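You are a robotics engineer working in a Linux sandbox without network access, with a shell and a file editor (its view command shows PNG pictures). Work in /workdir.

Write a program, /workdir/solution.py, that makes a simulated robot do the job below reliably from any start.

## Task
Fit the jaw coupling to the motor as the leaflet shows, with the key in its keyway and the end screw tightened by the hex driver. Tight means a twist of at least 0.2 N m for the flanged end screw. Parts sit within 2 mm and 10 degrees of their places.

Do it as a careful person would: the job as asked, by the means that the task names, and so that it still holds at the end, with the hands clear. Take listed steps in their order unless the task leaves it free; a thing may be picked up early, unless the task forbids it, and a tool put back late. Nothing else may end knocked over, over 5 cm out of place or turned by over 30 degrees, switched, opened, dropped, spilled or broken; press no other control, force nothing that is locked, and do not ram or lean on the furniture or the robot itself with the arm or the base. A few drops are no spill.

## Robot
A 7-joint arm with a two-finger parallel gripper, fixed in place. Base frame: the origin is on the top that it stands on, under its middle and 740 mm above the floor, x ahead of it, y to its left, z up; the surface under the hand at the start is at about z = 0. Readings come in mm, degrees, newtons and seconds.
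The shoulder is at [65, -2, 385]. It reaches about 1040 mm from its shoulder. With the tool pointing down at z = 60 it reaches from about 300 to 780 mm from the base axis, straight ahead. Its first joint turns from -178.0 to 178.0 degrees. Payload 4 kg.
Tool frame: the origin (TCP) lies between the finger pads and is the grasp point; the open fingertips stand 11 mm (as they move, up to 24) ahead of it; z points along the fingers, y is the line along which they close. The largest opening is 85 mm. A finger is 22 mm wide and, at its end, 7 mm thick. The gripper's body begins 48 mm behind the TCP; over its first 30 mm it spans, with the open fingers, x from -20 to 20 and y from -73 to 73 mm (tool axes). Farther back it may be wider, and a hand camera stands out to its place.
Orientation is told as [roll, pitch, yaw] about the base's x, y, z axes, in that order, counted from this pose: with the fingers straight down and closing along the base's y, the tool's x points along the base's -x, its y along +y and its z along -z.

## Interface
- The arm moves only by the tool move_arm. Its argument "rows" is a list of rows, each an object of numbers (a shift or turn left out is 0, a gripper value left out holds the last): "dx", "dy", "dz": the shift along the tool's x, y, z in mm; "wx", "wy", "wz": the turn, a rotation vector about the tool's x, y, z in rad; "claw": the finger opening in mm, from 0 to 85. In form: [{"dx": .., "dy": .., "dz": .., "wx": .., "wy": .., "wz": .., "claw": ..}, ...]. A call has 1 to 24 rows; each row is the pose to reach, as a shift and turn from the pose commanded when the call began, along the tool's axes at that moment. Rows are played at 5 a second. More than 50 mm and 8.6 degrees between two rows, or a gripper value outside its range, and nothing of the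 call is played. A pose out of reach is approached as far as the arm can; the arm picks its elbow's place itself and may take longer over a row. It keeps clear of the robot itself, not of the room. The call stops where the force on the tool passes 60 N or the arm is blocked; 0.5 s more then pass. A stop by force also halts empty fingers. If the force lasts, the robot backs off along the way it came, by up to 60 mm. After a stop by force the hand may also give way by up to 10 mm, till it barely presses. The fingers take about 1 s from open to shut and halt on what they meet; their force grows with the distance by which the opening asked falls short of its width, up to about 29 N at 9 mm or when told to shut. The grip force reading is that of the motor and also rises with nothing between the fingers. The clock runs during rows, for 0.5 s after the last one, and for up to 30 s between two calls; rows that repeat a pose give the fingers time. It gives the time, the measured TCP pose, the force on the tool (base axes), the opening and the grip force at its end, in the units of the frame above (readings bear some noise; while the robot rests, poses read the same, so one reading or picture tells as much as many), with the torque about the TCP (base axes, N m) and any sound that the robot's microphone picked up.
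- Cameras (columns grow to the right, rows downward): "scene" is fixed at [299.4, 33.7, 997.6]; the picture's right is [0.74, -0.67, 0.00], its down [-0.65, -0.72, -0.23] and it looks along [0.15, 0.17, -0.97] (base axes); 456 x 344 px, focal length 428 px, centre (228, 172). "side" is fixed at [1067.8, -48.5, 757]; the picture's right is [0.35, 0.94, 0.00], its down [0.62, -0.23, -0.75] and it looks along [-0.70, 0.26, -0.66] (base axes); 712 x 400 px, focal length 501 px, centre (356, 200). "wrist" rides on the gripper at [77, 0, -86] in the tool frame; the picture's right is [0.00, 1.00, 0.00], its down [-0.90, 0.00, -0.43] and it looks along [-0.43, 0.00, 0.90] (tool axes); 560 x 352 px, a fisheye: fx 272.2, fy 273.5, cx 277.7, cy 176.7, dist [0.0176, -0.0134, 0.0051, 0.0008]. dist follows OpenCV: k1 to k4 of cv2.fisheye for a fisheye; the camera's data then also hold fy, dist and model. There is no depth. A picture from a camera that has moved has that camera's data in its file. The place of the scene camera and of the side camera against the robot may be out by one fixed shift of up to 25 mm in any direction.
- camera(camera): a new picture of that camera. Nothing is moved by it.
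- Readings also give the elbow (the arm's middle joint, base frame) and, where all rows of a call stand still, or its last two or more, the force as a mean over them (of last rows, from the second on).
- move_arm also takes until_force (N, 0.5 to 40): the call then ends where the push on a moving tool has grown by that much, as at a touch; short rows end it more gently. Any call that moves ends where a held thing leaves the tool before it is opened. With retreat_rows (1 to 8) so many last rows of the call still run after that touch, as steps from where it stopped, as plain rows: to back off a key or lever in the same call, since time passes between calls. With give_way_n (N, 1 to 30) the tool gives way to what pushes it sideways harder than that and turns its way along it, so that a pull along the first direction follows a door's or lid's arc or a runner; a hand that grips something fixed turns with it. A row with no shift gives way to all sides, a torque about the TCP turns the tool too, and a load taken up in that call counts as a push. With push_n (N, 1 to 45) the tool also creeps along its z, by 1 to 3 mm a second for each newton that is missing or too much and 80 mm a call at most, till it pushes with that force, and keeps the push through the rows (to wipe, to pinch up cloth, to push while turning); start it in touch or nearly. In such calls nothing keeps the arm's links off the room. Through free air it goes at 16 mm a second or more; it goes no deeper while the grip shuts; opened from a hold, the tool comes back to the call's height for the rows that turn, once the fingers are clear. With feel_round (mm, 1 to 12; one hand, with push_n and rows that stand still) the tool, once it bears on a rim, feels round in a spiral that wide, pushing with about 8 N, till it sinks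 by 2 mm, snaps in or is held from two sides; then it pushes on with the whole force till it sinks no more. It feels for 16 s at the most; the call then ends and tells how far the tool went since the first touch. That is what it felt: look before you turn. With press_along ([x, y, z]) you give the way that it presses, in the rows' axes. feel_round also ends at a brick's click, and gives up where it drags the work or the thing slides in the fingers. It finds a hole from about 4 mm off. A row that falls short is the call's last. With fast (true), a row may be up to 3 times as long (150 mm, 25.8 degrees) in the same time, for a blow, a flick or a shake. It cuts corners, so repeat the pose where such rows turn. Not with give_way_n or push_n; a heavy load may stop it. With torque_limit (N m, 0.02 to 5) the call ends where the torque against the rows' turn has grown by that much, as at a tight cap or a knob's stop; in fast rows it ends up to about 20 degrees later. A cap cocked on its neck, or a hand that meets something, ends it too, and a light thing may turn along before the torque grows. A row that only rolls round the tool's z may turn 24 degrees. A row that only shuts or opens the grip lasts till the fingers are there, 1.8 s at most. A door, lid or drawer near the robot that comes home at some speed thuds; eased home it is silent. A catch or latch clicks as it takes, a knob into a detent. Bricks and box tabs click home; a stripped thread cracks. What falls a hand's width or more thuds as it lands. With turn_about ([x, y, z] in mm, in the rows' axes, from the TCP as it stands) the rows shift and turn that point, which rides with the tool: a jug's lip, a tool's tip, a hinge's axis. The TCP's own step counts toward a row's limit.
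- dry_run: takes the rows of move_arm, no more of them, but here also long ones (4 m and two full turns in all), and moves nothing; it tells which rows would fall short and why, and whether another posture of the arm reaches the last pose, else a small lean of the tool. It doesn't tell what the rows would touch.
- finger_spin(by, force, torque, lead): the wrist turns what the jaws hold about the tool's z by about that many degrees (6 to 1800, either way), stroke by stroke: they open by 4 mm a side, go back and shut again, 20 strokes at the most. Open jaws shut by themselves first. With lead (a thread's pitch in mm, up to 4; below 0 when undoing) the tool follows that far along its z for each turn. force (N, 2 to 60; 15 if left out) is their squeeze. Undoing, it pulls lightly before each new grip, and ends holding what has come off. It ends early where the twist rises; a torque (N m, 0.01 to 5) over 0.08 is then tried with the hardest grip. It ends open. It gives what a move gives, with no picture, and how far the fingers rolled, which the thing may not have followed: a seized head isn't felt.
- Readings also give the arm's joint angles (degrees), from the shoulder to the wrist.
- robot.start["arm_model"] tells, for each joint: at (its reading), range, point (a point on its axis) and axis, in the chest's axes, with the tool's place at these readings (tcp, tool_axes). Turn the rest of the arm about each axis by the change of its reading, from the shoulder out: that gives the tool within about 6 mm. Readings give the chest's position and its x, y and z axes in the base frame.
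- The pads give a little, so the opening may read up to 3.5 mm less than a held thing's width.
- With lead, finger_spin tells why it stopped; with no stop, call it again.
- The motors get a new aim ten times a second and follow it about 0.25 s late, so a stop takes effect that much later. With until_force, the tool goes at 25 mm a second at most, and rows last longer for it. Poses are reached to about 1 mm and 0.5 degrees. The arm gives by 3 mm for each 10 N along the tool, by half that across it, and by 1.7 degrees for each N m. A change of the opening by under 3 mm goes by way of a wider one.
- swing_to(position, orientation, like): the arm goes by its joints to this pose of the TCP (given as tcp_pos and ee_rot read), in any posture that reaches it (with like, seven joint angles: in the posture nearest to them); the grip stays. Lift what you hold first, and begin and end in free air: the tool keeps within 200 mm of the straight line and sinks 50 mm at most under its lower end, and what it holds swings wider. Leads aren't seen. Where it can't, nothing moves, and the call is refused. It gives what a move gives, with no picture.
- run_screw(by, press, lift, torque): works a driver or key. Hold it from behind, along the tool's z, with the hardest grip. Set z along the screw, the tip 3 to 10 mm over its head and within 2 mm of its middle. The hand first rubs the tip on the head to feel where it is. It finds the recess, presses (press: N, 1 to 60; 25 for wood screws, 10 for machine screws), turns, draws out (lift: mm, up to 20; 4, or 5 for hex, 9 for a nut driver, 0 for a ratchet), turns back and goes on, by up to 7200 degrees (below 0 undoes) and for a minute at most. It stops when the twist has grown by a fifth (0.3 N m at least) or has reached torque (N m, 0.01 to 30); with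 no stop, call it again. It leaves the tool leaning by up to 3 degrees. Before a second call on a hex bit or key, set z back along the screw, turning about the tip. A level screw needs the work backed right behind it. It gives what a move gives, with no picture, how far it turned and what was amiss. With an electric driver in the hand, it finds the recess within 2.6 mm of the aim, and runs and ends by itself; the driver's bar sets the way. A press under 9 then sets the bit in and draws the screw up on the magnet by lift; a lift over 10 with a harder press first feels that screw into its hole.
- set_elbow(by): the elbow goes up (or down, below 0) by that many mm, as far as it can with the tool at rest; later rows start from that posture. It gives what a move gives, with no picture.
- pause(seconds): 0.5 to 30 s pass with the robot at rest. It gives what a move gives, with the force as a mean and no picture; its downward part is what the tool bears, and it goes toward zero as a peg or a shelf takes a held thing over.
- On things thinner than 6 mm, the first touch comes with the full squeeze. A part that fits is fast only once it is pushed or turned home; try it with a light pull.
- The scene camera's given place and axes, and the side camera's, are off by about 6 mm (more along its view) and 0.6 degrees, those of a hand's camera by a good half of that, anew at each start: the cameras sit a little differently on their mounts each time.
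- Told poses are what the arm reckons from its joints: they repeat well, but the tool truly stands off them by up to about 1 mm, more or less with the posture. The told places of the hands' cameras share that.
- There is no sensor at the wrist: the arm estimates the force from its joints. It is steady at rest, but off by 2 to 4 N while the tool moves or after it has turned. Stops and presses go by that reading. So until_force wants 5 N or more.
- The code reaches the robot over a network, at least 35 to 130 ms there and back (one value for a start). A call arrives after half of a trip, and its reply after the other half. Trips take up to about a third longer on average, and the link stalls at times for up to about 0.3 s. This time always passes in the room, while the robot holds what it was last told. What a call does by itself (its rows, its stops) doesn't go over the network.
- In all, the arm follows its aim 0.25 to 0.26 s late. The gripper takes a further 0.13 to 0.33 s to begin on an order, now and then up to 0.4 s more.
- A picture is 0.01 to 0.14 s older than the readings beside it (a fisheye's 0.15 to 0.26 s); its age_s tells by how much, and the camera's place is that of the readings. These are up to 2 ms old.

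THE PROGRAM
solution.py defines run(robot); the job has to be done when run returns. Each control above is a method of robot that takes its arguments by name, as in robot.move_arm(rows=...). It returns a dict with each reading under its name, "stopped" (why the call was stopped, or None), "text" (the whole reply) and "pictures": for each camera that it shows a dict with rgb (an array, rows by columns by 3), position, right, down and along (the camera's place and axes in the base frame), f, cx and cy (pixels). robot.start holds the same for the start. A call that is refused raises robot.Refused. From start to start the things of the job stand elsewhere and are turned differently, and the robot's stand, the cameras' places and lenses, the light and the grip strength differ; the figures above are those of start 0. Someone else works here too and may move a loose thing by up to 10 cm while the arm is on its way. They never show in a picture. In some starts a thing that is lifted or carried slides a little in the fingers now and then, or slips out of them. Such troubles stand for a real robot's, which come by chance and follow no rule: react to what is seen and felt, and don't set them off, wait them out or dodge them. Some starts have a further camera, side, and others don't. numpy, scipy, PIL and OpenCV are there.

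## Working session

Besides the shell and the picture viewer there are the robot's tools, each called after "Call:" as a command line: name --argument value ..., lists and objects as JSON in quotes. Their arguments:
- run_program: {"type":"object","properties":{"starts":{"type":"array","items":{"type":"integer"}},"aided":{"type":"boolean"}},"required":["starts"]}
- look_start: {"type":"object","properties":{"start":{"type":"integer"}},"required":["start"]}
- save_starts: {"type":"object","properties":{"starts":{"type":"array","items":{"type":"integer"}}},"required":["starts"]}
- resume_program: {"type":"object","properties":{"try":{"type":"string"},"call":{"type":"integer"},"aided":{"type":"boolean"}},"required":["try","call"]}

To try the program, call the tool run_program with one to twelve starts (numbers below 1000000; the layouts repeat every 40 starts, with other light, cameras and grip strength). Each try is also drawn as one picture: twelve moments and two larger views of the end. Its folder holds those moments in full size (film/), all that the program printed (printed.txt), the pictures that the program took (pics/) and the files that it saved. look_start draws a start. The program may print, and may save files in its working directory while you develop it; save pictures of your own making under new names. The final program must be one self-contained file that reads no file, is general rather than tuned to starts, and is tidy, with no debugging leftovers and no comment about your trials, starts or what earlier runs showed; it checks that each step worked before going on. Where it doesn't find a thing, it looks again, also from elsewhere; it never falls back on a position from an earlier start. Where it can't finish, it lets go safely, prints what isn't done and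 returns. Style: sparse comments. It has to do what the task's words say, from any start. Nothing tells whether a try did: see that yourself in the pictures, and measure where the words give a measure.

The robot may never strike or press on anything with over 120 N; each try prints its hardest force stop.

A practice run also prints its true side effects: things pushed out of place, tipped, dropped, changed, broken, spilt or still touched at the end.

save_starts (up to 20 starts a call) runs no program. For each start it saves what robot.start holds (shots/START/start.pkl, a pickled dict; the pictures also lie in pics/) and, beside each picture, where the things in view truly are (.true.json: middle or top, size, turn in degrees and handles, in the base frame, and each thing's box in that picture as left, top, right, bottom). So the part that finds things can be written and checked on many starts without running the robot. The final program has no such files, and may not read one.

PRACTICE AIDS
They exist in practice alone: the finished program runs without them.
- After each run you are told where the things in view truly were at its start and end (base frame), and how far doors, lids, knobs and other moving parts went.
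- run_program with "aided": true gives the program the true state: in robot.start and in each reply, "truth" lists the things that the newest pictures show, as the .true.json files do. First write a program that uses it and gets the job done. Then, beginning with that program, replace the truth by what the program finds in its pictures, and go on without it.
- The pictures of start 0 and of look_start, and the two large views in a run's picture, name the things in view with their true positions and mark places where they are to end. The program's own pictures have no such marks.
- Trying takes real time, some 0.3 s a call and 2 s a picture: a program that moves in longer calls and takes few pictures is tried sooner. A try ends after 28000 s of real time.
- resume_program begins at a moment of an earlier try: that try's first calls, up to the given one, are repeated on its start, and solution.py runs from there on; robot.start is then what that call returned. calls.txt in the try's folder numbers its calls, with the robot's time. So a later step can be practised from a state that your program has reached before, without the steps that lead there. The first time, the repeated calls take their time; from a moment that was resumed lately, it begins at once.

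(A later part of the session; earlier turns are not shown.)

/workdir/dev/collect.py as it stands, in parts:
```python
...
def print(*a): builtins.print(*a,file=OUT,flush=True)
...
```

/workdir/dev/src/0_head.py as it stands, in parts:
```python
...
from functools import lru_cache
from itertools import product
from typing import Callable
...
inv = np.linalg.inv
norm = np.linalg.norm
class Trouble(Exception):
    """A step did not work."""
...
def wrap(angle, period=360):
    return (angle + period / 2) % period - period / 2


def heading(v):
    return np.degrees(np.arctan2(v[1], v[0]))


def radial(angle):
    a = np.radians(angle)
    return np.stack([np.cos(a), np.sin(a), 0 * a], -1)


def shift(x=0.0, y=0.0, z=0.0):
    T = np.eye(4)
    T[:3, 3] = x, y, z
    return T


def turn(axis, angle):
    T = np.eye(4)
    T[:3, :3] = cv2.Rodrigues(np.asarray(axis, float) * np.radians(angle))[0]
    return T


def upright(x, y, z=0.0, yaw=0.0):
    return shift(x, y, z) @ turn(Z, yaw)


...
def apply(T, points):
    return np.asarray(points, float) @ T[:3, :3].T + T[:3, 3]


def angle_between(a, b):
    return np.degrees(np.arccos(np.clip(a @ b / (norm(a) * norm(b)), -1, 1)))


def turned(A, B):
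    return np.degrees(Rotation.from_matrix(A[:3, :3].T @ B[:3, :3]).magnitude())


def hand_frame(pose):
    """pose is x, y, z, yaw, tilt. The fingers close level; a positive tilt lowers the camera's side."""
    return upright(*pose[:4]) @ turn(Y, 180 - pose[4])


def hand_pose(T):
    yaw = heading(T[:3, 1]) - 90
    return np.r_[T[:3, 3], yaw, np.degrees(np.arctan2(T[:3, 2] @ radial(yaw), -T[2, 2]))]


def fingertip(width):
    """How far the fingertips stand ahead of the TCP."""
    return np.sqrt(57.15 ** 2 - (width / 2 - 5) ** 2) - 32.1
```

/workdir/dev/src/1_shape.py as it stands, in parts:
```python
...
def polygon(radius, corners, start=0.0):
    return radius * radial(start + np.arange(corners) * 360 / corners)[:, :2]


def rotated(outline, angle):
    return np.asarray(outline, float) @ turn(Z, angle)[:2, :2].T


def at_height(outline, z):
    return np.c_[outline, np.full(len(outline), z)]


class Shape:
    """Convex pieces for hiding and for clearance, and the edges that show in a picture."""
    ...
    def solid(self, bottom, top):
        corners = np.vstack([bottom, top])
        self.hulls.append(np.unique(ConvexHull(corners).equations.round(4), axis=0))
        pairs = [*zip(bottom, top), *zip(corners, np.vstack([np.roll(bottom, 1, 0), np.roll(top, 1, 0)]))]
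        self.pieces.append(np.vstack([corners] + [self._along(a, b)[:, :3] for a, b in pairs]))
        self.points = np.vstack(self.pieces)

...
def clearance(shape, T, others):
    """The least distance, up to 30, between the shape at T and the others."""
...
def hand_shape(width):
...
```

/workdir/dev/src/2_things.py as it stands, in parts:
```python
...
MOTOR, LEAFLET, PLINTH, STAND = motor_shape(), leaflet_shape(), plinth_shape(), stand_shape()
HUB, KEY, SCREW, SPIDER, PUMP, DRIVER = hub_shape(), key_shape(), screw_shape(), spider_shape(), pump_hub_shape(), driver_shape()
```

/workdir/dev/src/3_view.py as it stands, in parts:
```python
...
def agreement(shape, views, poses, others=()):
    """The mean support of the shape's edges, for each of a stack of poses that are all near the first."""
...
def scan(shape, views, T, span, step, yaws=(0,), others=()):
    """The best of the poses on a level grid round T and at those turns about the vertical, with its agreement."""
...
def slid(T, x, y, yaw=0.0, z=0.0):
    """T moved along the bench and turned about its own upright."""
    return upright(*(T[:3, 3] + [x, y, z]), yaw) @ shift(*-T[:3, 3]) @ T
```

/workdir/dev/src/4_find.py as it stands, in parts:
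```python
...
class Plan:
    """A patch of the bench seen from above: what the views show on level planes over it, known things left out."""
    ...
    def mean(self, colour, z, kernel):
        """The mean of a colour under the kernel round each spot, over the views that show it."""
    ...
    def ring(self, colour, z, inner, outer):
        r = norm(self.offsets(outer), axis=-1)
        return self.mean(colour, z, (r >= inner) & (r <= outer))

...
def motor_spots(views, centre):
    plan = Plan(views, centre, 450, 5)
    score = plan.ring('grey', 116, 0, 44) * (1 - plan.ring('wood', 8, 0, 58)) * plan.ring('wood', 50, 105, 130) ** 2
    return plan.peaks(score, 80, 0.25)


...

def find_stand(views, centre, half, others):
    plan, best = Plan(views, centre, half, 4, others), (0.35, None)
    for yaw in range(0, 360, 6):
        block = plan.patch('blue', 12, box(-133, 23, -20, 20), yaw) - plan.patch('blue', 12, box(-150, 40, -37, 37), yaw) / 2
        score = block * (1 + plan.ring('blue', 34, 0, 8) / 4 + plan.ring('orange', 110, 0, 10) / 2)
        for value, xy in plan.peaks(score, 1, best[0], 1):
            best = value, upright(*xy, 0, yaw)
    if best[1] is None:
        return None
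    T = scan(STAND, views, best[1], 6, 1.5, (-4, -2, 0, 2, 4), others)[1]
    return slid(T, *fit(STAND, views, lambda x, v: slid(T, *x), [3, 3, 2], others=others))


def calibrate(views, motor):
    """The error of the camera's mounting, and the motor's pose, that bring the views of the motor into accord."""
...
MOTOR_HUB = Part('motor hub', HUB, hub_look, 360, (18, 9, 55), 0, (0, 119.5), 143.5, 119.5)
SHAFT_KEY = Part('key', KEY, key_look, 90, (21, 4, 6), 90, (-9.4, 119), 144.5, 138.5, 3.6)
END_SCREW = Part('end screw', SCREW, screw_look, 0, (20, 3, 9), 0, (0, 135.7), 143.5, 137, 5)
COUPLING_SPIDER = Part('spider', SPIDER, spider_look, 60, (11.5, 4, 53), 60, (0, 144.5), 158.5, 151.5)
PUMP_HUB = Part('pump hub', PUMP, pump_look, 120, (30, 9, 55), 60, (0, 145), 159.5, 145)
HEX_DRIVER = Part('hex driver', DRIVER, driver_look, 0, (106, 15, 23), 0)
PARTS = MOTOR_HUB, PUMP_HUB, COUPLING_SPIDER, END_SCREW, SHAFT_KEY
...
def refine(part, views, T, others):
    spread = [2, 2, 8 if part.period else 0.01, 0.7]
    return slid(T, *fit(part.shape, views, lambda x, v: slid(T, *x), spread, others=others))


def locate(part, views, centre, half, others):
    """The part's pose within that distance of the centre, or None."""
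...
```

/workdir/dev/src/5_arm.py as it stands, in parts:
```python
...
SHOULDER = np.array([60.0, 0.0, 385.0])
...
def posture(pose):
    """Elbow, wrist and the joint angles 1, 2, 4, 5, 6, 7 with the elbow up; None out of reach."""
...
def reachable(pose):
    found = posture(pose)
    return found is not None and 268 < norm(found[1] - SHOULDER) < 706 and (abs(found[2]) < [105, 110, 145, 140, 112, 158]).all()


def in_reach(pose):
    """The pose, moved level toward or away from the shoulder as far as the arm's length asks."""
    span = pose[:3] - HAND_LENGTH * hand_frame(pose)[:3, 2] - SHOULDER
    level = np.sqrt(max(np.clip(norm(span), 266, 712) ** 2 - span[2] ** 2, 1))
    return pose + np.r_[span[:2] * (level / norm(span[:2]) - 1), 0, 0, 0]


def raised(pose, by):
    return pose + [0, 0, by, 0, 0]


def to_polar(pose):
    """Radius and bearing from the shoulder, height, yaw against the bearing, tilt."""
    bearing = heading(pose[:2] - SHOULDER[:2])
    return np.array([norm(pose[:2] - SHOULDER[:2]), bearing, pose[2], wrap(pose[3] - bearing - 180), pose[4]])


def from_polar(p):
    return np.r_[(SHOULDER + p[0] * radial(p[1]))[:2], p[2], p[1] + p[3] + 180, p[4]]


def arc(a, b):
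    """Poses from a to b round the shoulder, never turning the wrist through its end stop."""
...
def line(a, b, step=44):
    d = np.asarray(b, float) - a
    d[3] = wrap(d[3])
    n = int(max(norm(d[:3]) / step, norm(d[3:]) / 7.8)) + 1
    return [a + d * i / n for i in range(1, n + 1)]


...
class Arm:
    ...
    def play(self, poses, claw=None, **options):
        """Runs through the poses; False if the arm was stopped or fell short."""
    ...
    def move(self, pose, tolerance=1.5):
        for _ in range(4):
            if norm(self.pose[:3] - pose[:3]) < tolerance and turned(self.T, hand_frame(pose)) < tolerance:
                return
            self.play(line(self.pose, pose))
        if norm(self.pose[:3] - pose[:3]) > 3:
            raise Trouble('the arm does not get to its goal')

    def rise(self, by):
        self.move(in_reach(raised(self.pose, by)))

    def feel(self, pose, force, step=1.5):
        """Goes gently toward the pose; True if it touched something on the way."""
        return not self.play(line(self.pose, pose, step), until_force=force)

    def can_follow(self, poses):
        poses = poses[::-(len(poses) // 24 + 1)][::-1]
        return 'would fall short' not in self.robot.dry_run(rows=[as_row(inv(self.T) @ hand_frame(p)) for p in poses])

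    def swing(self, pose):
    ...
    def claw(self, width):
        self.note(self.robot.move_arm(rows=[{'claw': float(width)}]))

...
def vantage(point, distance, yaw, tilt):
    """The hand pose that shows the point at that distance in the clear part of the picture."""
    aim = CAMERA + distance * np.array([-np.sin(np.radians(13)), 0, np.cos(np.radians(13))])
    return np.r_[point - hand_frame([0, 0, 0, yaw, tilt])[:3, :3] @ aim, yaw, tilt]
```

```bash
cd /workdir/dev; sed -i "s/return 'would fall short' not in self.robot.dry_run(rows=\[as_row(inv(self.T) @ hand_frame(p)) for p in poses\])/reply = self.robot.dry_run(rows=[as_row(inv(self.T) @ hand_frame(p)) for p in poses])\n        return 'row' not in str(reply.get('would fall short'))/" src/5_arm.py
cat > src/6_bench.py <<'E'


# ---------------------------------------------------------------- the bench: what is where, and moving among it

class Bench:
    def __init__(self, robot):
        self.arm = Arm(robot)
        self.where = {PLINTH: np.eye(4)}
        self.held, self.hold, self.held_width = None, None, 0.0
        self.open_wood = None

    def others(self, *left_out):
        return [(shape, T) for shape, T in self.where.items() if shape not in left_out]

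    def gap(self, pose, width, *left_out):
        """How far the hand keeps from the things on the bench; negative if it would meet the bench itself."""
        T, hand = hand_frame(pose), hand_shape(round(width))
        lowest = [apply(T, piece)[:, 2].min() for piece in hand.pieces]
        if min(lowest) < 0.4 or min(lowest[6:]) < 8:
            return -1.0
        return clearance(hand, T, self.others(*left_out))

    def route(self, goal, width):
        def gap(pose):
            load = clearance(self.held.shape, hand_frame(pose) @ self.hold, self.others()) if self.held else 30
            return min(load, self.gap(pose, width))

        start = self.arm.pose
        tight = min(gap(start), gap(goal), 14) - 4
        for height in sorted({max(start[2], goal[2], h) for h in range(0, 500, 55)}):
            a, b = (in_reach(np.r_[p[:2], height, p[3:]]) for p in (start, goal))
            up, over, down = ([in_reach(p) for p in leg] for leg in (line(start, a), arc(a, b), line(b, goal)))
            short = len(over) == 1
            if all(gap(p) > (tight if short else 16) for p in [a] + over) and all(gap(p) > tight for p in up + down):
                return up + over + down
        return None

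    def travel(self, goal, width=None):
        """width is the opening that an empty hand takes on the way."""
        goal = in_reach(goal)
        for _ in range(3):
            path = self.route(goal, max(width or 0, self.arm.width))
            if path is None:
                break
            arrived = self.arm.play(path, claw=width)
            self.check_hold(wait=not arrived)
            if arrived:
                return
        raise Trouble('the way is blocked')

    def check_hold(self, wait=False):
        if self.held and wait:
            self.arm.rest()
        if self.held and self.arm.width < self.held_width - 3:
            part, self.held = self.held, None
            self.last_seen = (self.arm.T @ self.hold)[:3, 3]
            raise Trouble(f'the {part.name} slipped out of the fingers')

    def view_of(self, point, distance, yaw=0.0, tilt=-13.0):
        """A picture of the point from about that distance; None if the arm cannot get there."""
        polar = to_polar(vantage(point, distance, heading(point - SHOULDER) + 180 + yaw, tilt))
        pose = in_reach(from_polar(np.clip(polar, [230, -95, 0, -150, -40], [800, 92, 500, 150, 40])))
        while self.gap(pose, 85) < 20:
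            pose = in_reach(raised(pose, 30))
        path = self.route(pose, 85)
        if path is None or not self.arm.can_follow(path):
            return None
        self.travel(pose, 85)
        return self.arm.look()

    def sweep(self, centre, wide=1.0):
        bearing = heading(centre - SHOULDER)
        stops = [(out, side * 160) for side in (-1, 1) for out in (-220, -70, 80, 230)[::-side]]
        views = [self.view_of(centre * [1, 1, 0] + wide * (out * radial(bearing) + side * radial(bearing + 90)), 410) for out, side in stops]
        return [v for v in views if v]

    def find_motor(self):
        """Looks where the fixed camera aims first, then all along the bench."""
        scene = self.arm.robot.start['pictures']['scene']
        eye, along = np.array(scene['position']), np.array(scene['along'])
        aim = heading(eye - along * eye[2] / along[2] - SHOULDER)
        self.arm.play(line(self.arm.pose, np.r_[self.arm.pose[:2], 420, self.arm.pose[3:]]), claw=85)
        any(self.arm.swing(from_polar([480, bearing, 400, 0, -13])) for bearing in (np.clip(aim, -45, 45), 0, -30))
        for bearing in (aim, 0, 40, 80, -40, -80):
            self.travel(from_polar([480, bearing, 400, 0, -13]))
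            first = self.arm.look()
            for _, xy in motor_spots([first], SHOULDER + 500 * radial(bearing)):
                view = self.view_of(np.r_[xy, 125], 270)
                value, T = scan(MOTOR, [view], upright(*xy), 21, 1.5, np.arange(0, 90, 3)) if view else (0, None)
                if value > 0.45:
                    return slid(T, *fit(MOTOR, [view], lambda x, v: slid(T, *x), [3, 3, 3])), [view, first]
        raise Trouble('the motor is not to be seen')

    def survey(self):
        motor, first = self.find_motor()
        centre = motor[:3, 3]
        views = [self.view_of(centre + 125 * Z, 190, yaw, tilt) for yaw, tilt in ((-45, -10), (-135, 10), (45, 10), (135, -10))]
        views = [v for v in views if v] + first + self.sweep(centre)
        self.arm.mount, self.where[MOTOR] = calibrate(views, motor)
        self.open_wood = Plan(views, centre, 500, 10)
        for shape, find in ((LEAFLET, find_leaflet), (STAND, find_stand)):
            self.note(shape, find(views, centre, self.others()))
        for part in (HEX_DRIVER, *PARTS):
            self.note(part.shape, locate(part, views, centre, 440, self.others()))

    def note(self, shape, T):
        if T is None:
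            self.where.pop(shape, None)
        else:
            self.where[shape] = T

    def search(self, part, near=None):
        """Looks round where the part last was, then over the whole bench."""
        self.note(part.shape, None)
        centre = self.where[MOTOR][:3, 3]
        rounds = [(centre, 440, lambda: self.sweep(centre)), (centre, 620, lambda: self.sweep(centre, 1.7))]
        if near is not None:
            spot = near * [1, 1, 0]
            rounds.insert(0, (spot, 170, lambda: [self.view_of(spot + 50 * radial(a), 290) for a in (0, 120, 240)]))
        for middle, half, look in rounds:
            views = [v for v in look() if v]
            self.note(part.shape, locate(part, views, middle, half, self.others()) if views else None)
            if part.shape in self.where:
                return
        raise Trouble(f'the {part.name} is not to be seen')
E
cat > src/7_hands.py <<'E'


# ---------------------------------------------------------------- picking up and putting down

def pose_for(T, hold):
    """The hand pose that brings a part, held so, to T."""
    pose = hand_pose(T @ inv(hold))
    pose[:3] += T[:3, 3] - (hand_frame(pose) @ hold)[:3, 3]
    return pose


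def awkward(pose):
    return 0.012 * abs(to_polar(pose)[3]) + 0.05 * abs(pose[4])


@dataclass
class Grasp:
    hold: np.ndarray  # the part's pose in the tool frame
    width: float
    opening: float
    merit: float


class Hands(Bench):
    last_seen = None

    def grasps(self, part, grip, yaws, tilts):
        """The grasps of the part where it now is that the arm reaches and that touch nothing else."""
        T, (height, depth, width) = self.where[part.shape], grip
        for yaw, tilt in product(yaws, tilts):
            pose = np.r_[apply(T, height * Z) - (fingertip(width) - depth) * hand_frame([0, 0, 0, yaw, tilt])[:3, 2], yaw, tilt]
            pose[2] += max(0, 0.9 - apply(hand_frame(pose), hand_shape(width).points)[:, 2].min())
            if reachable(pose) and reachable(raised(pose, 60)):
                for room, least in ((16, 7), (7, 1.5)):
                    gap = self.gap(pose, width + room, part.shape)
                    if gap > least:
                        yield Grasp(inv(hand_frame(pose)) @ T, width, width + room, min(gap, 12) / 2 + room / 3 - awkward(pose))
                        break

    def face_yaws(self, part):
        return heading(self.where[part.shape][:3, 0]) + 90 + np.arange(0, 360, part.faces or 15)

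    def can_reach(self, pose, width):
        path = self.route(in_reach(raised(pose, 60)), width)
        return path is not None and self.arm.can_follow(path + [pose])

    def follow(self, part, views):
        """Updates the part's pose from the views; False if the newest shows that it has been moved."""
        old, others = self.where[part.shape], self.others(part.shape)
        seen = locate(part, views[-1:], old[:3, 3], 130, others)
        middle = part.shape.points.mean(0)
        if seen is None or norm(apply(seen, middle) - apply(old, middle)) > 5:
            self.note(part.shape, seen)
            self.last_seen = old[:3, 3]
            return False
        new = locate(part, views, old[:3, 3], 20, others) if len(views) > 1 else seen
        self.where[part.shape] = like(part, seen if new is None else new, old)
        return True

    def grip(self, part, grasp):
        """Closes on the part, watching it on the way down. False if it is no longer to be had that way."""
        def goal(height):
            return raised(pose_for(self.where[part.shape], grasp.hold), height)

        views = []
        for height in (120, 60):
            self.travel(goal(height), grasp.opening)
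            views.append(self.arm.look())
            if not (self.follow(part, views) and reachable(goal(0)) and self.gap(goal(0), grasp.opening, part.shape) > 1):
                return False
        self.arm.move(goal(55), 0.7)
        touched = self.arm.feel(goal(0), 12, step=5)
        views.append(self.arm.look())
        old, others = self.where[part.shape], self.others(part.shape)
        T = refine(part, views, old, others)
        before, now = (agreement(part.shape, [v], T[None], others)[0] for v in views[1:])
        if not touched and now > 0.5 * before:
            self.where[part.shape] = T
            self.arm.move(goal(0), 0.3)
            self.arm.claw(0)
            if abs(self.arm.width - grasp.width) < 2:
                self.held, self.held_width = part, self.arm.width
                self.hold = inv(self.arm.T) @ self.where.pop(part.shape)
                self.hold[1, 3] -= apply(self.hold, part.grip[0] * Z)[1]
                return True
            self.arm.claw(grasp.opening)
        self.arm.rise(60)
        return False

    def lift(self, by):
        self.arm.rise(by)
        self.check_hold()

    def inspect_hold(self, pivot=None):
        """Looks how the part sits in the fingers now; gives the picture."""
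        view = self.arm.look()
        self.check_hold()
        part, hold = self.held, self.hold
        pivot = apply(hold, part.grip[0] * Z) if pivot is None else pivot

        def moved(x):
            return shift(*pivot + x[:3]) @ turn([x[5], x[3], 0], 1) @ shift(*-pivot) @ hold @ turn(Z, x[4])

        spread = [0.7, 0.4, 0.5, 1, 3 if part.period > 90 or part.period == 60 else 0.01, 0.5 if part is HEX_DRIVER else 0.01]
        x = fit(part.shape, [view], lambda x, v: v.hand @ moved(x), spread, others=self.others())
        self.hold = moved(x)
        return view

    def let_go(self, ease):
        part, self.held = self.held, None
        self.where[part.shape] = self.arm.T @ self.hold
        self.arm.claw(min(self.arm.width + ease, 85))
        self.arm.rest()

    def free_spots(self, near):
        plan = self.open_wood
        out = norm(plan.xy - SHOULDER[:2], axis=-1)
        spots = plan.xy[(plan.ring('wood', 0, 0, 70) > 0.9) & (out > 320) & (out < 650)][::3]
        for xy in sorted(spots, key=lambda xy: norm(xy - near[:2])):
            if clearance(ELBOW_ROOM, upright(*xy), self.others()) > 5:
                yield xy

    def set_aside(self, part):
        """Moves a part that is out of reach, hemmed in or lying to a free spot, standing if that can be done."""
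        T = self.where.pop(part.shape)
        spots = list(islice(self.free_spots(T[:3, 3]), 0, 60, 12))
        self.where[part.shape] = T
        plans = []
        if T[2, 2] > 0.9:
            height, depth, width = part.grip
            grip = (13, 4, 24) if part is END_SCREW else (height - 3 * (part is SHAFT_KEY), depth, width)
            grasps = list(self.grasps(part, grip, self.face_yaws(part), (0, -12, 12, -22, 22, -32, 32)))
        else:
            along = heading(T[:3, 2])
            grasps = list(self.grasps(part, (12, 4, 6), (along, along + 180), (0, -20, 20, -45, -55)))
            grasps += self.grasps(part, (12, 4, 24), (along + 90, along - 90), (0, -20, 20))
        for grasp in grasps:
            for bonus, rest in ((20, np.eye(4)), (20, shift(z=24) @ turn(X, 180)), (0, shift(*-T[:2, 3]) @ T)):
                if bonus and rest[2, 2] < 0 and part is not SHAFT_KEY:
                    continue
                for xy, yaw in product(spots, range(0, 360, 30)):
                    goal = upright(*xy, 0, yaw) @ rest
                    pose = pose_for(goal, grasp.hold)
                    if abs((goal @ inv(grasp.hold))[2, 1]) < 0.05 and abs(pose[4]) < 58 and reachable(pose):
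                        plans.append((grasp.merit + bonus - awkward(pose) - norm(xy - T[:2, 3]) / 200, grasp, goal))
        for _, grasp, goal in sorted(plans, key=lambda p: -p[0])[:200]:
            if self.gap(pose_for(goal, grasp.hold), grasp.width + 12, part.shape) > 10 and self.can_reach(pose_for(T, grasp.hold), grasp.opening):
                if self.grip(part, grasp):
                    self.lift(25)
                    self.put_down(goal)
                return
        raise Trouble(f'the {part.name} lies where the hand cannot take it')

    def put_down(self, T):
        self.travel(raised(pose_for(T, self.hold), 20))
        self.inspect_hold()
        self.arm.move(raised(pose_for(T, self.hold), 5), 0.4)
        self.arm.feel(raised(pose_for(T, self.hold), -3), 5, step=0.7)
        part = self.held
        self.let_go(12)
        self.where[part.shape] = T
        self.arm.rise(60)

    def fetch(self, part, merit, tilts=(0,)):
        """Ends with the part in the hand, by the grasp that merit(hold) rates best; it gives None for a useless one."""
        for _ in range(9):
            if part.shape not in self.where:
                self.search(part, self.last_seen)
            T = self.where[part.shape]
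            grasps = self.grasps(part, part.grip, self.face_yaws(part), tilts) if T[2, 2] > 0.9 else ()
            rated = sorted(((g.merit + m, g) for g in grasps if (m := merit(g.hold)) is not None), key=lambda r: -r[0])
            grasp = next((g for _, g in rated[:12] if self.can_reach(pose_for(T, g.hold), g.opening)), None)
            if grasp is None:
                self.set_aside(part)
            elif self.grip(part, grasp):
                return
        raise Trouble(f'the {part.name} could not be picked up')
E
cat > src/8_job.py <<'E'


# ---------------------------------------------------------------- the job

NUDGES = [(0, 0), (0, 0), (0.7, 0), (-0.7, 0), (0, 0.7), (0, -0.7), (1.4, 0), (-1.4, 0), (0.8, 1.2), (-0.8, -1.2)]
HEAD = 22.5
SCREWED_HOME = 130.2


class Job(Hands):
    def motor_in(self, view):
        """The motor's pose as this view has it, which takes up the arm's own error in this posture."""
        T = self.where[MOTOR]
        others = self.others(MOTOR) + ([(self.held.shape, view.hand @ self.hold)] if self.held else [])
        return slid(T, *fit(MOTOR, [view], lambda x, v: slid(T, *x), [1.5, 1.5, 0.4, 1], others=others))

    def best_seat(self, part, hold):
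        """The merit and the turn of the best way to seat a part that is held so."""
        best = (None, None)
        spins = np.arange(0, 360, part.period) if part.period else np.arange(0, 360, 30) - hand_pose(inv(hold))[3]
        for spin in spins:
            pose = pose_for(self.where[MOTOR] @ upright(0, part.seat[0], part.release, spin), hold)
            if reachable(pose) and reachable(raised(pose, 60)):
                merit = 2 * min(self.gap(pose, part.grip[2] + part.ease, part.shape), 1.5) - awkward(pose)
                if best[0] is None or merit > best[0]:
                    best = merit, spin
        return best

    def insert(self, part):
        spin, motor = self.best_seat(part, self.hold)[1], self.where[MOTOR]

        def at(z, aside=(0, 0)):
            pose = pose_for(motor @ upright(0, part.seat[0], z, spin), self.hold)
            return pose + np.r_[rotated(aside, pose[3]), 0, 0, 0]

        self.travel(at(part.entry + 30))
        motor = self.motor_in(self.inspect_hold())
        for aside in NUDGES:
            self.arm.move(at(part.entry + 4), 0.4)
            motor = self.motor_in(self.inspect_hold())
            self.arm.move(at(part.entry + 2, aside), 0.2)
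            self.arm.feel(at(part.release - 3 * (part.release == part.seat[1]), aside), 7, step=1.2)
            self.check_hold()
            if (self.arm.T @ self.hold)[2, 3] - motor[2, 3] < part.release + 2:
                self.let_go(part.ease)
                self.where[part.shape] = self.where[MOTOR] @ upright(0, *part.seat, spin)
                self.arm.rise(45)
                return
            self.lift(5)
        raise Trouble(f'the {part.name} does not go into its place')

    def offset_of(self, part, views):
        """How far above its seat the part stands on the motor, how far it is turned, and how well that fits."""
        seat = inv(self.where[MOTOR]) @ self.where[part.shape]
        motors = {id(v): self.motor_in(v) for v in views}
        others = self.others(part.shape)

        def place(x, v):
            return motors[id(v)] @ slid(seat, 0, 0, x[1], x[0])

        def value(x):
            return np.mean([agreement(part.shape, [v], place(x, v)[None], others)[0] for v in views])

        turns = (0, -6, 6, -12, 12) if part.period > 90 else (0,)
        rough = np.array(max(product(np.arange(-7, 18.0), turns), key=value))
        x = rough + fit(part.shape, views, lambda x, v: place(rough + x, v), [1, 3 if part.period else 0.01], (2, 1.5, 1.2), others)
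        return x[0], x[1], value(x)

    def mount(self, part):
        self.fetch(part, lambda hold: self.best_seat(part, hold)[0])
        self.lift(40)
        self.inspect_hold()
        self.insert(part)
        self.arm.claw(70)
        views = [self.arm.look()]
        self.arm.move(in_reach(self.arm.pose + np.r_[55 * radial(self.arm.pose[3]), 0, 0]))
        views.append(self.arm.look())
        return self.offset_of(part, views)

    def tip(self):
        return (self.arm.T @ self.hold)[:3, 3]

    def driver_at(self, tip, yaw):
        """The hand pose at that yaw that holds the driver upright with its tip there."""
        return pose_for(upright(*tip, yaw - hand_pose(inv(self.hold))[3]), self.hold)

    def twist(self, angle, push=6):
        tip, yaw = self.tip(), self.arm.pose[3]
        count = int(abs(angle) / 7) + 1
        for part in np.array_split(np.arange(1, count + 1) * angle / count, count // 24 + 1):
            self.arm.play([self.driver_at(np.r_[tip[:2], self.tip()[2]], yaw + a) for a in part], push_n=push,
                          press_along=(-self.arm.T[2, :3]).tolist())
        self.check_hold()

    def engage(self, head, yaw):
        """Sets the tip into the socket of the screw whose head is there."""
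        for i, aside in enumerate(NUDGES):
            point = head + np.r_[rotated(aside, yaw), 0]
            self.arm.move(self.driver_at(point + 2.5 * Z, yaw), 0.25)
            self.arm.feel(self.driver_at(point - 5 * Z, yaw), 6, step=0.8)
            for angle in (-25, -25):
                if self.tip()[2] > head[2] - 1.6:
                    self.twist(angle, 4)
            if self.tip()[2] < head[2] - 1.6:
                return
            self.lift(4)
            yaw += 20 if i % 3 < 2 else -40
        raise Trouble('the driver does not find the socket')

    def regrip(self, yaw, hold):
        """Takes a new hold of the driver while it stands in the socket."""
        tip = self.tip()
        self.arm.claw(self.held_width + 9)
        self.hold = hold
        start, goal = self.arm.pose, self.driver_at(tip, yaw)
        self.arm.play([np.r_[p[:3], q[3:]] for p, q in zip(np.linspace(start, goal, len(arc(start, goal)) + 1)[1:], arc(start, goal))])
        self.arm.move(goal, 0.3)
        self.arm.claw(0)
        self.hold = inv(self.arm.T) @ upright(*tip, yaw - hand_pose(inv(hold))[3])
        self.inspect_hold(pivot=self.hold[:3, 3])

    def good_yaw(self, head):
        """The yaw over the screw with the most room to turn either way."""
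        yaws = heading(head - SHOULDER) + 180 + np.arange(-150, 151, 10)
        ok = [reachable(p) and reachable(raised(p, 25)) and self.gap(p, 32) > 20 for p in (self.driver_at(head, a) for a in yaws)]
        room = np.convolve(ok, np.hanning(15), 'same') * ok
        return yaws[room.argmax()]

    def tighten(self):
        self.fetch(HEX_DRIVER, lambda hold: 0.0, (0, -10, 10, 16, 22, 28, 34, 40))
        home, carrying = self.arm.T @ self.hold, self.hold
        self.lift(50)
        self.inspect_hold()
        head = apply(self.where[SCREW], HEAD * Z)
        yaw = self.good_yaw(head)
        self.travel(self.driver_at(head + 25 * Z - 22 * radial(yaw), yaw))
        self.inspect_hold()
        self.arm.move(self.driver_at(head + 12 * Z - 22 * radial(yaw), yaw))
        head = apply(self.motor_in(self.inspect_hold()) @ inv(self.where[MOTOR]), head)
        rim = head + 3.5 * radial(yaw + 90)
        self.arm.move(self.driver_at(rim + 5 * Z, yaw), 0.4)
        if not self.arm.feel(self.driver_at(rim - 4 * Z, yaw), 5, step=0.6):
            raise Trouble('the head of the end screw is not where it should be')
        head[2] = self.tip()[2]
        self.lift(3)
        self.engage(head, yaw)
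        self.twist(-30)
        socket = head[2] - self.tip()[2]
        tilted = abs(self.arm.pose[4]) > 4
        if tilted:
            self.regrip(self.arm.pose[3], inv(hand_frame([0, 0, 115, 0, 0])))
        self.run_down(socket)
        if tilted:
            hold, self.hold = self.hold, carrying
            yaw, self.hold = self.good_yaw(head), hold
            self.regrip(yaw, carrying)
        self.lift(30)
        self.inspect_hold()
        self.put_back(home, hand_pose(home @ inv(carrying))[3])

    def run_down(self, socket):
        """Turns the screw in, stroke by stroke, till the handle rides over in the pads."""
        signs, first = 0, self.tip()[2]
        for _ in range(16):
            while to_polar(self.arm.pose)[3] > -100:
                self.twist(-40 if signs == 0 else -10)
                signs += self.arm.width > self.held_width + 0.35 and self.tip()[2] < first - 3.5
                if signs >= 2:
                    self.twist(6)
                    return
            tip, polar = self.tip(), to_polar(self.arm.pose)
            back = 8 + 60 * ((140 - polar[3]) // 60)
            yaw = self.arm.pose[3]
            self.arm.move(self.driver_at(tip + (socket + 5) * Z, yaw), 1)
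            self.arm.play([self.driver_at(tip + (socket + 5) * Z, yaw + a) for a in np.linspace(0, back, int(back / 7.5) + 2)[1:]])
            self.engage(tip + socket * Z, yaw + back)
        raise Trouble('the end screw does not get tight')

    def put_back(self, home, yaw):
        tube = self.where[STAND][:3, 3] + 34 * Z
        self.travel(self.driver_at(tube + 25 * Z, yaw))
        for aside in NUDGES:
            self.arm.move(self.driver_at(tube + 7 * Z, yaw), 0.5)
            view = self.inspect_hold()
            T = self.where[STAND]
            others = self.others(STAND) + [(DRIVER, view.hand @ self.hold)]
            tube = apply(slid(T, *fit(STAND, [view], lambda x, v: slid(T, *x), [1.5, 1.5, 0.5], others=others)), 34 * Z)
            point = tube + np.r_[rotated(1.5 * np.array(aside), yaw), 0]
            self.arm.move(self.driver_at(point + 3 * Z, yaw), 0.3)
            self.arm.feel(self.driver_at(point - 33 * Z, yaw), 7, step=2)
            if self.tip()[2] < 9:
                self.let_go(12)
                self.arm.rise(65)
                return
            self.lift(5)
        raise Trouble('the driver does not go back into its stand')


def run(robot):
    job = Job(robot)
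    job.survey()
    for part in (MOTOR_HUB, SHAFT_KEY, END_SCREW):
        job.mount(part)
    job.tighten()
    for part in (COUPLING_SPIDER, PUMP_HUB):
        job.mount(part)
    job.arm.rise(80)
E
python3 - <<'E'
p='src/0_head.py'; s=open(p).read()
s=s.replace("from itertools import product","from itertools import islice, product"); open(p,'w').write(s)
p='src/2_things.py'; s=open(p).read()
s+='''ELBOW_ROOM = Shape(12)
ELBOW_ROOM.solid(at_height(polygon(55, 12), 0), at_height(polygon(115, 12), 100))
'''
open(p,'w').write(s)
p='src/4_find.py'; s=open(p).read()
s=s.replace("def find_stand(views, centre, half, others):\n    plan, best = Plan(views, centre, half, 4, others)","def find_stand(views, centre, others):\n    plan, best = Plan(views, centre, 440, 4, others)")
s+='''

def like(part, T, old):
    """Of the poses that look the same as T, the one nearest to old."""
    same = [T @ turn(Z, a) for a in np.arange(0, 360, part.period)] if part.period else [shift(*T[:3, 3] - old[:3, 3]) @ old]
    if part is SHAFT_KEY:
        same += [S @ shift(z=24) @ turn(X, 180) for S in same]
    return min(same, key=lambda S: turned(S, old))
'''
open(p,'w').write(s)
E
cat > debug.py <<'E'


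# ---- development logging
import pickle,builtins,traceback,functools
np.set_printoptions(precision=2,suppress=True,linewidth=200)
OUT=open('dbg.txt','w'); LOG=[]; STATE={'truth':{},'calls':0,'t':0,'ctx':[]}
def dbg(*a): builtins.print('%4d %5.0f'%(STATE['calls'],STATE['t']),'  '*len(STATE['ctx']),*a,file=OUT,flush=True)
TRUE={'motor hub':('motor hub',19.5),'key':('shaft key',12),'end screw':('flanged end screw',11.25),'spider':('coupling spider',7.5),'pump hub':('pump hub',19.5),'hex driver':('hex driver',67)}
class Spy:
    def __init__(s,r): s._r=r; s.start=r.start; s.Refused=r.Refused
    def __getattr__(s,n):
        f=getattr(s._r,n)
        def g(**k):
            r=f(**k); STATE['calls']+=1; STATE['t']=r.get('t',STATE['t'])
            if n=='camera':
                STATE['truth']={t['name']:t for t in r.get('truth') or []}; STATE['pic']=r['pictures']['wrist']
            if r.get('stopped') and 'as much as was asked' not in r['stopped']: dbg('STOP',n,r['stopped'][:150],r.get('tcp_pos'),r.get('ft_force'),r.get('width'))
            if n=='dry_run' and 'row' in str(r.get('would fall short')): dbg('DRY',r['text'][:130])
            for key in r:
                if 'sound' in key or 'heard' in key: dbg('SOUND',key,r[key])
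            return r
        return g
def err(part,T):
    n,h=TRUE[part.name]; t=STATE['truth'].get(n)
    if not t or T is None: return '-'
    d=apply(T,[0,0,h])-t['centre']; d=turn(Z,-JOB.arm.pose[3])[:3,:3]@d
    return 'err%s yaw%.0f tilt %.0f/%s'%(d.round(1),wrap(heading(T[:3,0])-t['yaw'],part.period) if part.period else 0,angle_between(T[:3,2],Z),t['tilt'])
def short(x):
    if isinstance(x,Part): return x.name
    if isinstance(x,Grasp): return 'grasp(%s w%d o%d)'%(to_polar(pose_for(JOB.where[x.part.shape],x.hold)).round() if hasattr(x,'part') else '',x.width,x.opening)
    if isinstance(x,np.ndarray): return str(x[:3,3].round(1))+' y%.0f'%heading(x[:3,0]) if x.shape==(4,4) else str(x.round(1))
    if isinstance(x,(list,tuple)): return '('+','.join(short(i) for i in x)+')'
    if isinstance(x,float): return '%.2f'%x
    if isinstance(x,View): return 'v'
    return '' if callable(x) else str(x)
def trace(cls,name,after=None,enter=False):
    if not hasattr(cls,name): return
    f=getattr(cls,name)
    def g(self,*a,**k):
        if enter: dbg(name,*map(short,a))
        STATE['ctx'].append(name+':'+next((p.name for p in a if isinstance(p,Part)),''))
        try: r=f(self,*a,**k)
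        except Trouble as e:
            STATE['ctx'].pop()
            if not hasattr(e,'seen'): e.seen=1; dbg('TROUBLE in',name,e)
            raise
        STATE['ctx'].pop()
        if after: dbg('<'+name,after(self,r,*a))
        return r
    setattr(cls,name,g)
_look=Arm.look
def look(self):
    v=_look(self)
    LOG.append(dict(ctx=list(STATE['ctx']),pic=STATE['pic'],T=self.T.copy(),w=self.width,truth=STATE['truth'],mount=self.mount.copy(),call=STATE['calls'],
        where={n:JOB.where[s].copy() for n,s in globals().items() if isinstance(s,Shape) and s in JOB.where},held=JOB.held and JOB.held.name,hold=None if JOB.hold is None else JOB.hold.copy()))
    return v
Arm.look=look
trace(Job,'survey',lambda s,r:'mount %s motor %s '%(s.arm.mount,short(s.where[MOTOR]))+' '.join('%s %s;'%(p.name,short(s.where.get(p.shape))) for p in (*PARTS,HEX_DRIVER)))
for n in ('mount',): trace(Job,n,lambda s,r,p:short(r)+' '+str([(t['centre'],t['yaw'],t['tilt']) for k,t in STATE['truth'].items() if k==TRUE[p.name][0]]),True)
for n in ('set_aside','search','put_down','tighten','put_back','regrip','run_down','insert'): trace(Job,n,None,True)
trace(Job,'grip',lambda s,r,p,g:'%s polar %s w %.1f/%d'%(r,to_polar(s.arm.pose).round(),s.arm.width,g.opening))
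trace(Job,'follow',lambda s,r,p,v:'#%d %s %s'%(len(LOG)-1,r,err(p,s.where.get(p.shape))))
trace(Job,'inspect_hold',lambda s,r,*a:'#%d hold %s pitch %.1f %s a%.2f'%(len(LOG)-1,s.hold[:3,3],np.degrees(np.arctan2(s.hold[0,2],-s.hold[2,2])),err(s.held,s.arm.T@s.hold),agreement(s.held.shape,[r],(r.hand@s.hold)[None],s.others())[0]))
trace(Job,'motor_in',lambda s,r,v:turn(Z,-s.arm.pose[3])[:3,:3]@(r-s.where[MOTOR])[:3,3] if s.held else '')
trace(Job,'twist',lambda s,r,*a:'%s tip %s rel %.0f w %.1f t7 %.2f F %s'%(a,s.tip(),to_polar(s.arm.pose)[3],s.arm.width,s.arm.twist,s.arm.force))
trace(Job,'engage',lambda s,r,h,y:'head %s tip %s'%(h,s.tip()))
trace(Arm,'feel',lambda s,r,p,*a:'%s left %s foot %s F %s'%(r,(s.pose-p)[:3],(s.T@JOB.hold)[2,3].round(1) if JOB.held else '',s.force))
_init=Job.__init__
def init(self,robot):
    global JOB; JOB=self; _init(self,robot)
Job.__init__=init
_run=run
def run(robot):
    try: _run(Spy(robot))
    except Exception: dbg(traceback.format_exc()); builtins.print(traceback.format_exc()[-300:])
    finally: pickle.dump(LOG,open('log.pkl','wb'))
E
cat > mk.sh <<'E'
#!/bin/sh
cd /workdir; if [ "$1" = final ]; then cat dev/src/*.py > solution.py; else cat dev/src/*.py dev/debug.py $1 > solution.py; fi; python3 -m py_compile solution.py && wc -l solution.py
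E
chmod +x mk.sh; ./mk.sh
```

```text
1402 solution.py
```

Call:
run_program --starts '[0,33]' --aided true

```text
start 0: the program ran to its end; ended at 409 s after 342 calls; force stops 0; side effects: wc driver is still touched; picture: runs/021_start0/film.png
truly, at the start (base frame, mm): motor hub middle [679.0, 181.0, 20.0], turned -7.0 degrees; shaft key middle [606.0, 124.0, 12.0], turned -127.0 degrees; coupling spider middle [467.0, 309.0, 8.0], turned -19.0 degrees; pump hub middle [265.0, 246.0, 20.0], turned -143.0 degrees; flanged end screw middle [749.0, 365.0, 11.0], turned -80.0 degrees; leaflet middle [440.0, 540.0, 133.0], turned -5.0 degrees
truly, at the end (base frame, mm): motor hub middle [550.0, 210.0, 139.0], turned 0.0 degrees; shaft key middle [550.0, 201.0, 131.0], turned -91.0 degrees; coupling spider middle [467.0, 309.0, 8.0], turned -19.0 degrees; pump hub middle [265.0, 246.0, 20.0], turned -143.0 degrees; flanged end screw middle [550.0, 210.0, 147.0], turned -156.0 degrees; hex driver middle [550.0, 208.0, 231.0], turned 19.0 degrees; parts block middle [811.0, 231.0, 17.0], turned -15.0 degrees; leaflet middle [440.0, 540.0, 133.0], turned -5.0 degrees
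    self.engage(head, yaw)
    ~~~~~~~~~~~^^^^^^^^^^^
  File "solution.py", line 1368, in g
    try: r=f(self,*a,**k)
           ~^^^^^^^^^^^^^
  File "solution.py", line 1227, in engage
    raise Trouble('the driver does not find the socket')
<run_path>.Trouble: the driver does not find the socket

start 33: the program ran to its end; ended at 208 s after 195 calls; force stops 0; side effects: wc hub is still touched; picture: runs/021_start33/film.png
truly, at the start (base frame, mm): motor hub middle [655.0, 373.0, 20.0], turned 103.0 degrees; coupling spider middle [641.0, 69.0, 8.0], turned 173.0 degrees; pump hub middle [687.0, 288.0, 20.0], turned -135.0 degrees; flanged end screw middle [476.0, 86.0, 11.0], turned 7.0 degrees; hex driver middle [292.0, 2.0, 71.0], turned -131.0 degrees
truly, at the end (base frame, mm): motor hub middle [537.0, 170.0, 148.0], turned -135.0 degrees; coupling spider middle [641.0, 69.0, 8.0], turned 173.0 degrees; pump hub middle [687.0, 288.0, 20.0], turned -135.0 degrees; parts block middle [328.0, 44.0, 17.0], turned -131.0 degrees; hex driver middle [292.0, 2.0, 71.0], turned -131.0 degrees; leaflet middle [796.0, -60.0, 133.0], turned -124.0 degrees
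 self.insert(part)
    ~~~~~~~~~~~^^^^^^
  File "solution.py", line 1368, in g
    try: r=f(self,*a,**k)
           ~^^^^^^^^^^^^^
  File "solution.py", line 1169, in insert
    raise Trouble(f'the {part.name} does not go into its place')
<run_path>.Trouble: the motor hub does not go into its place
```

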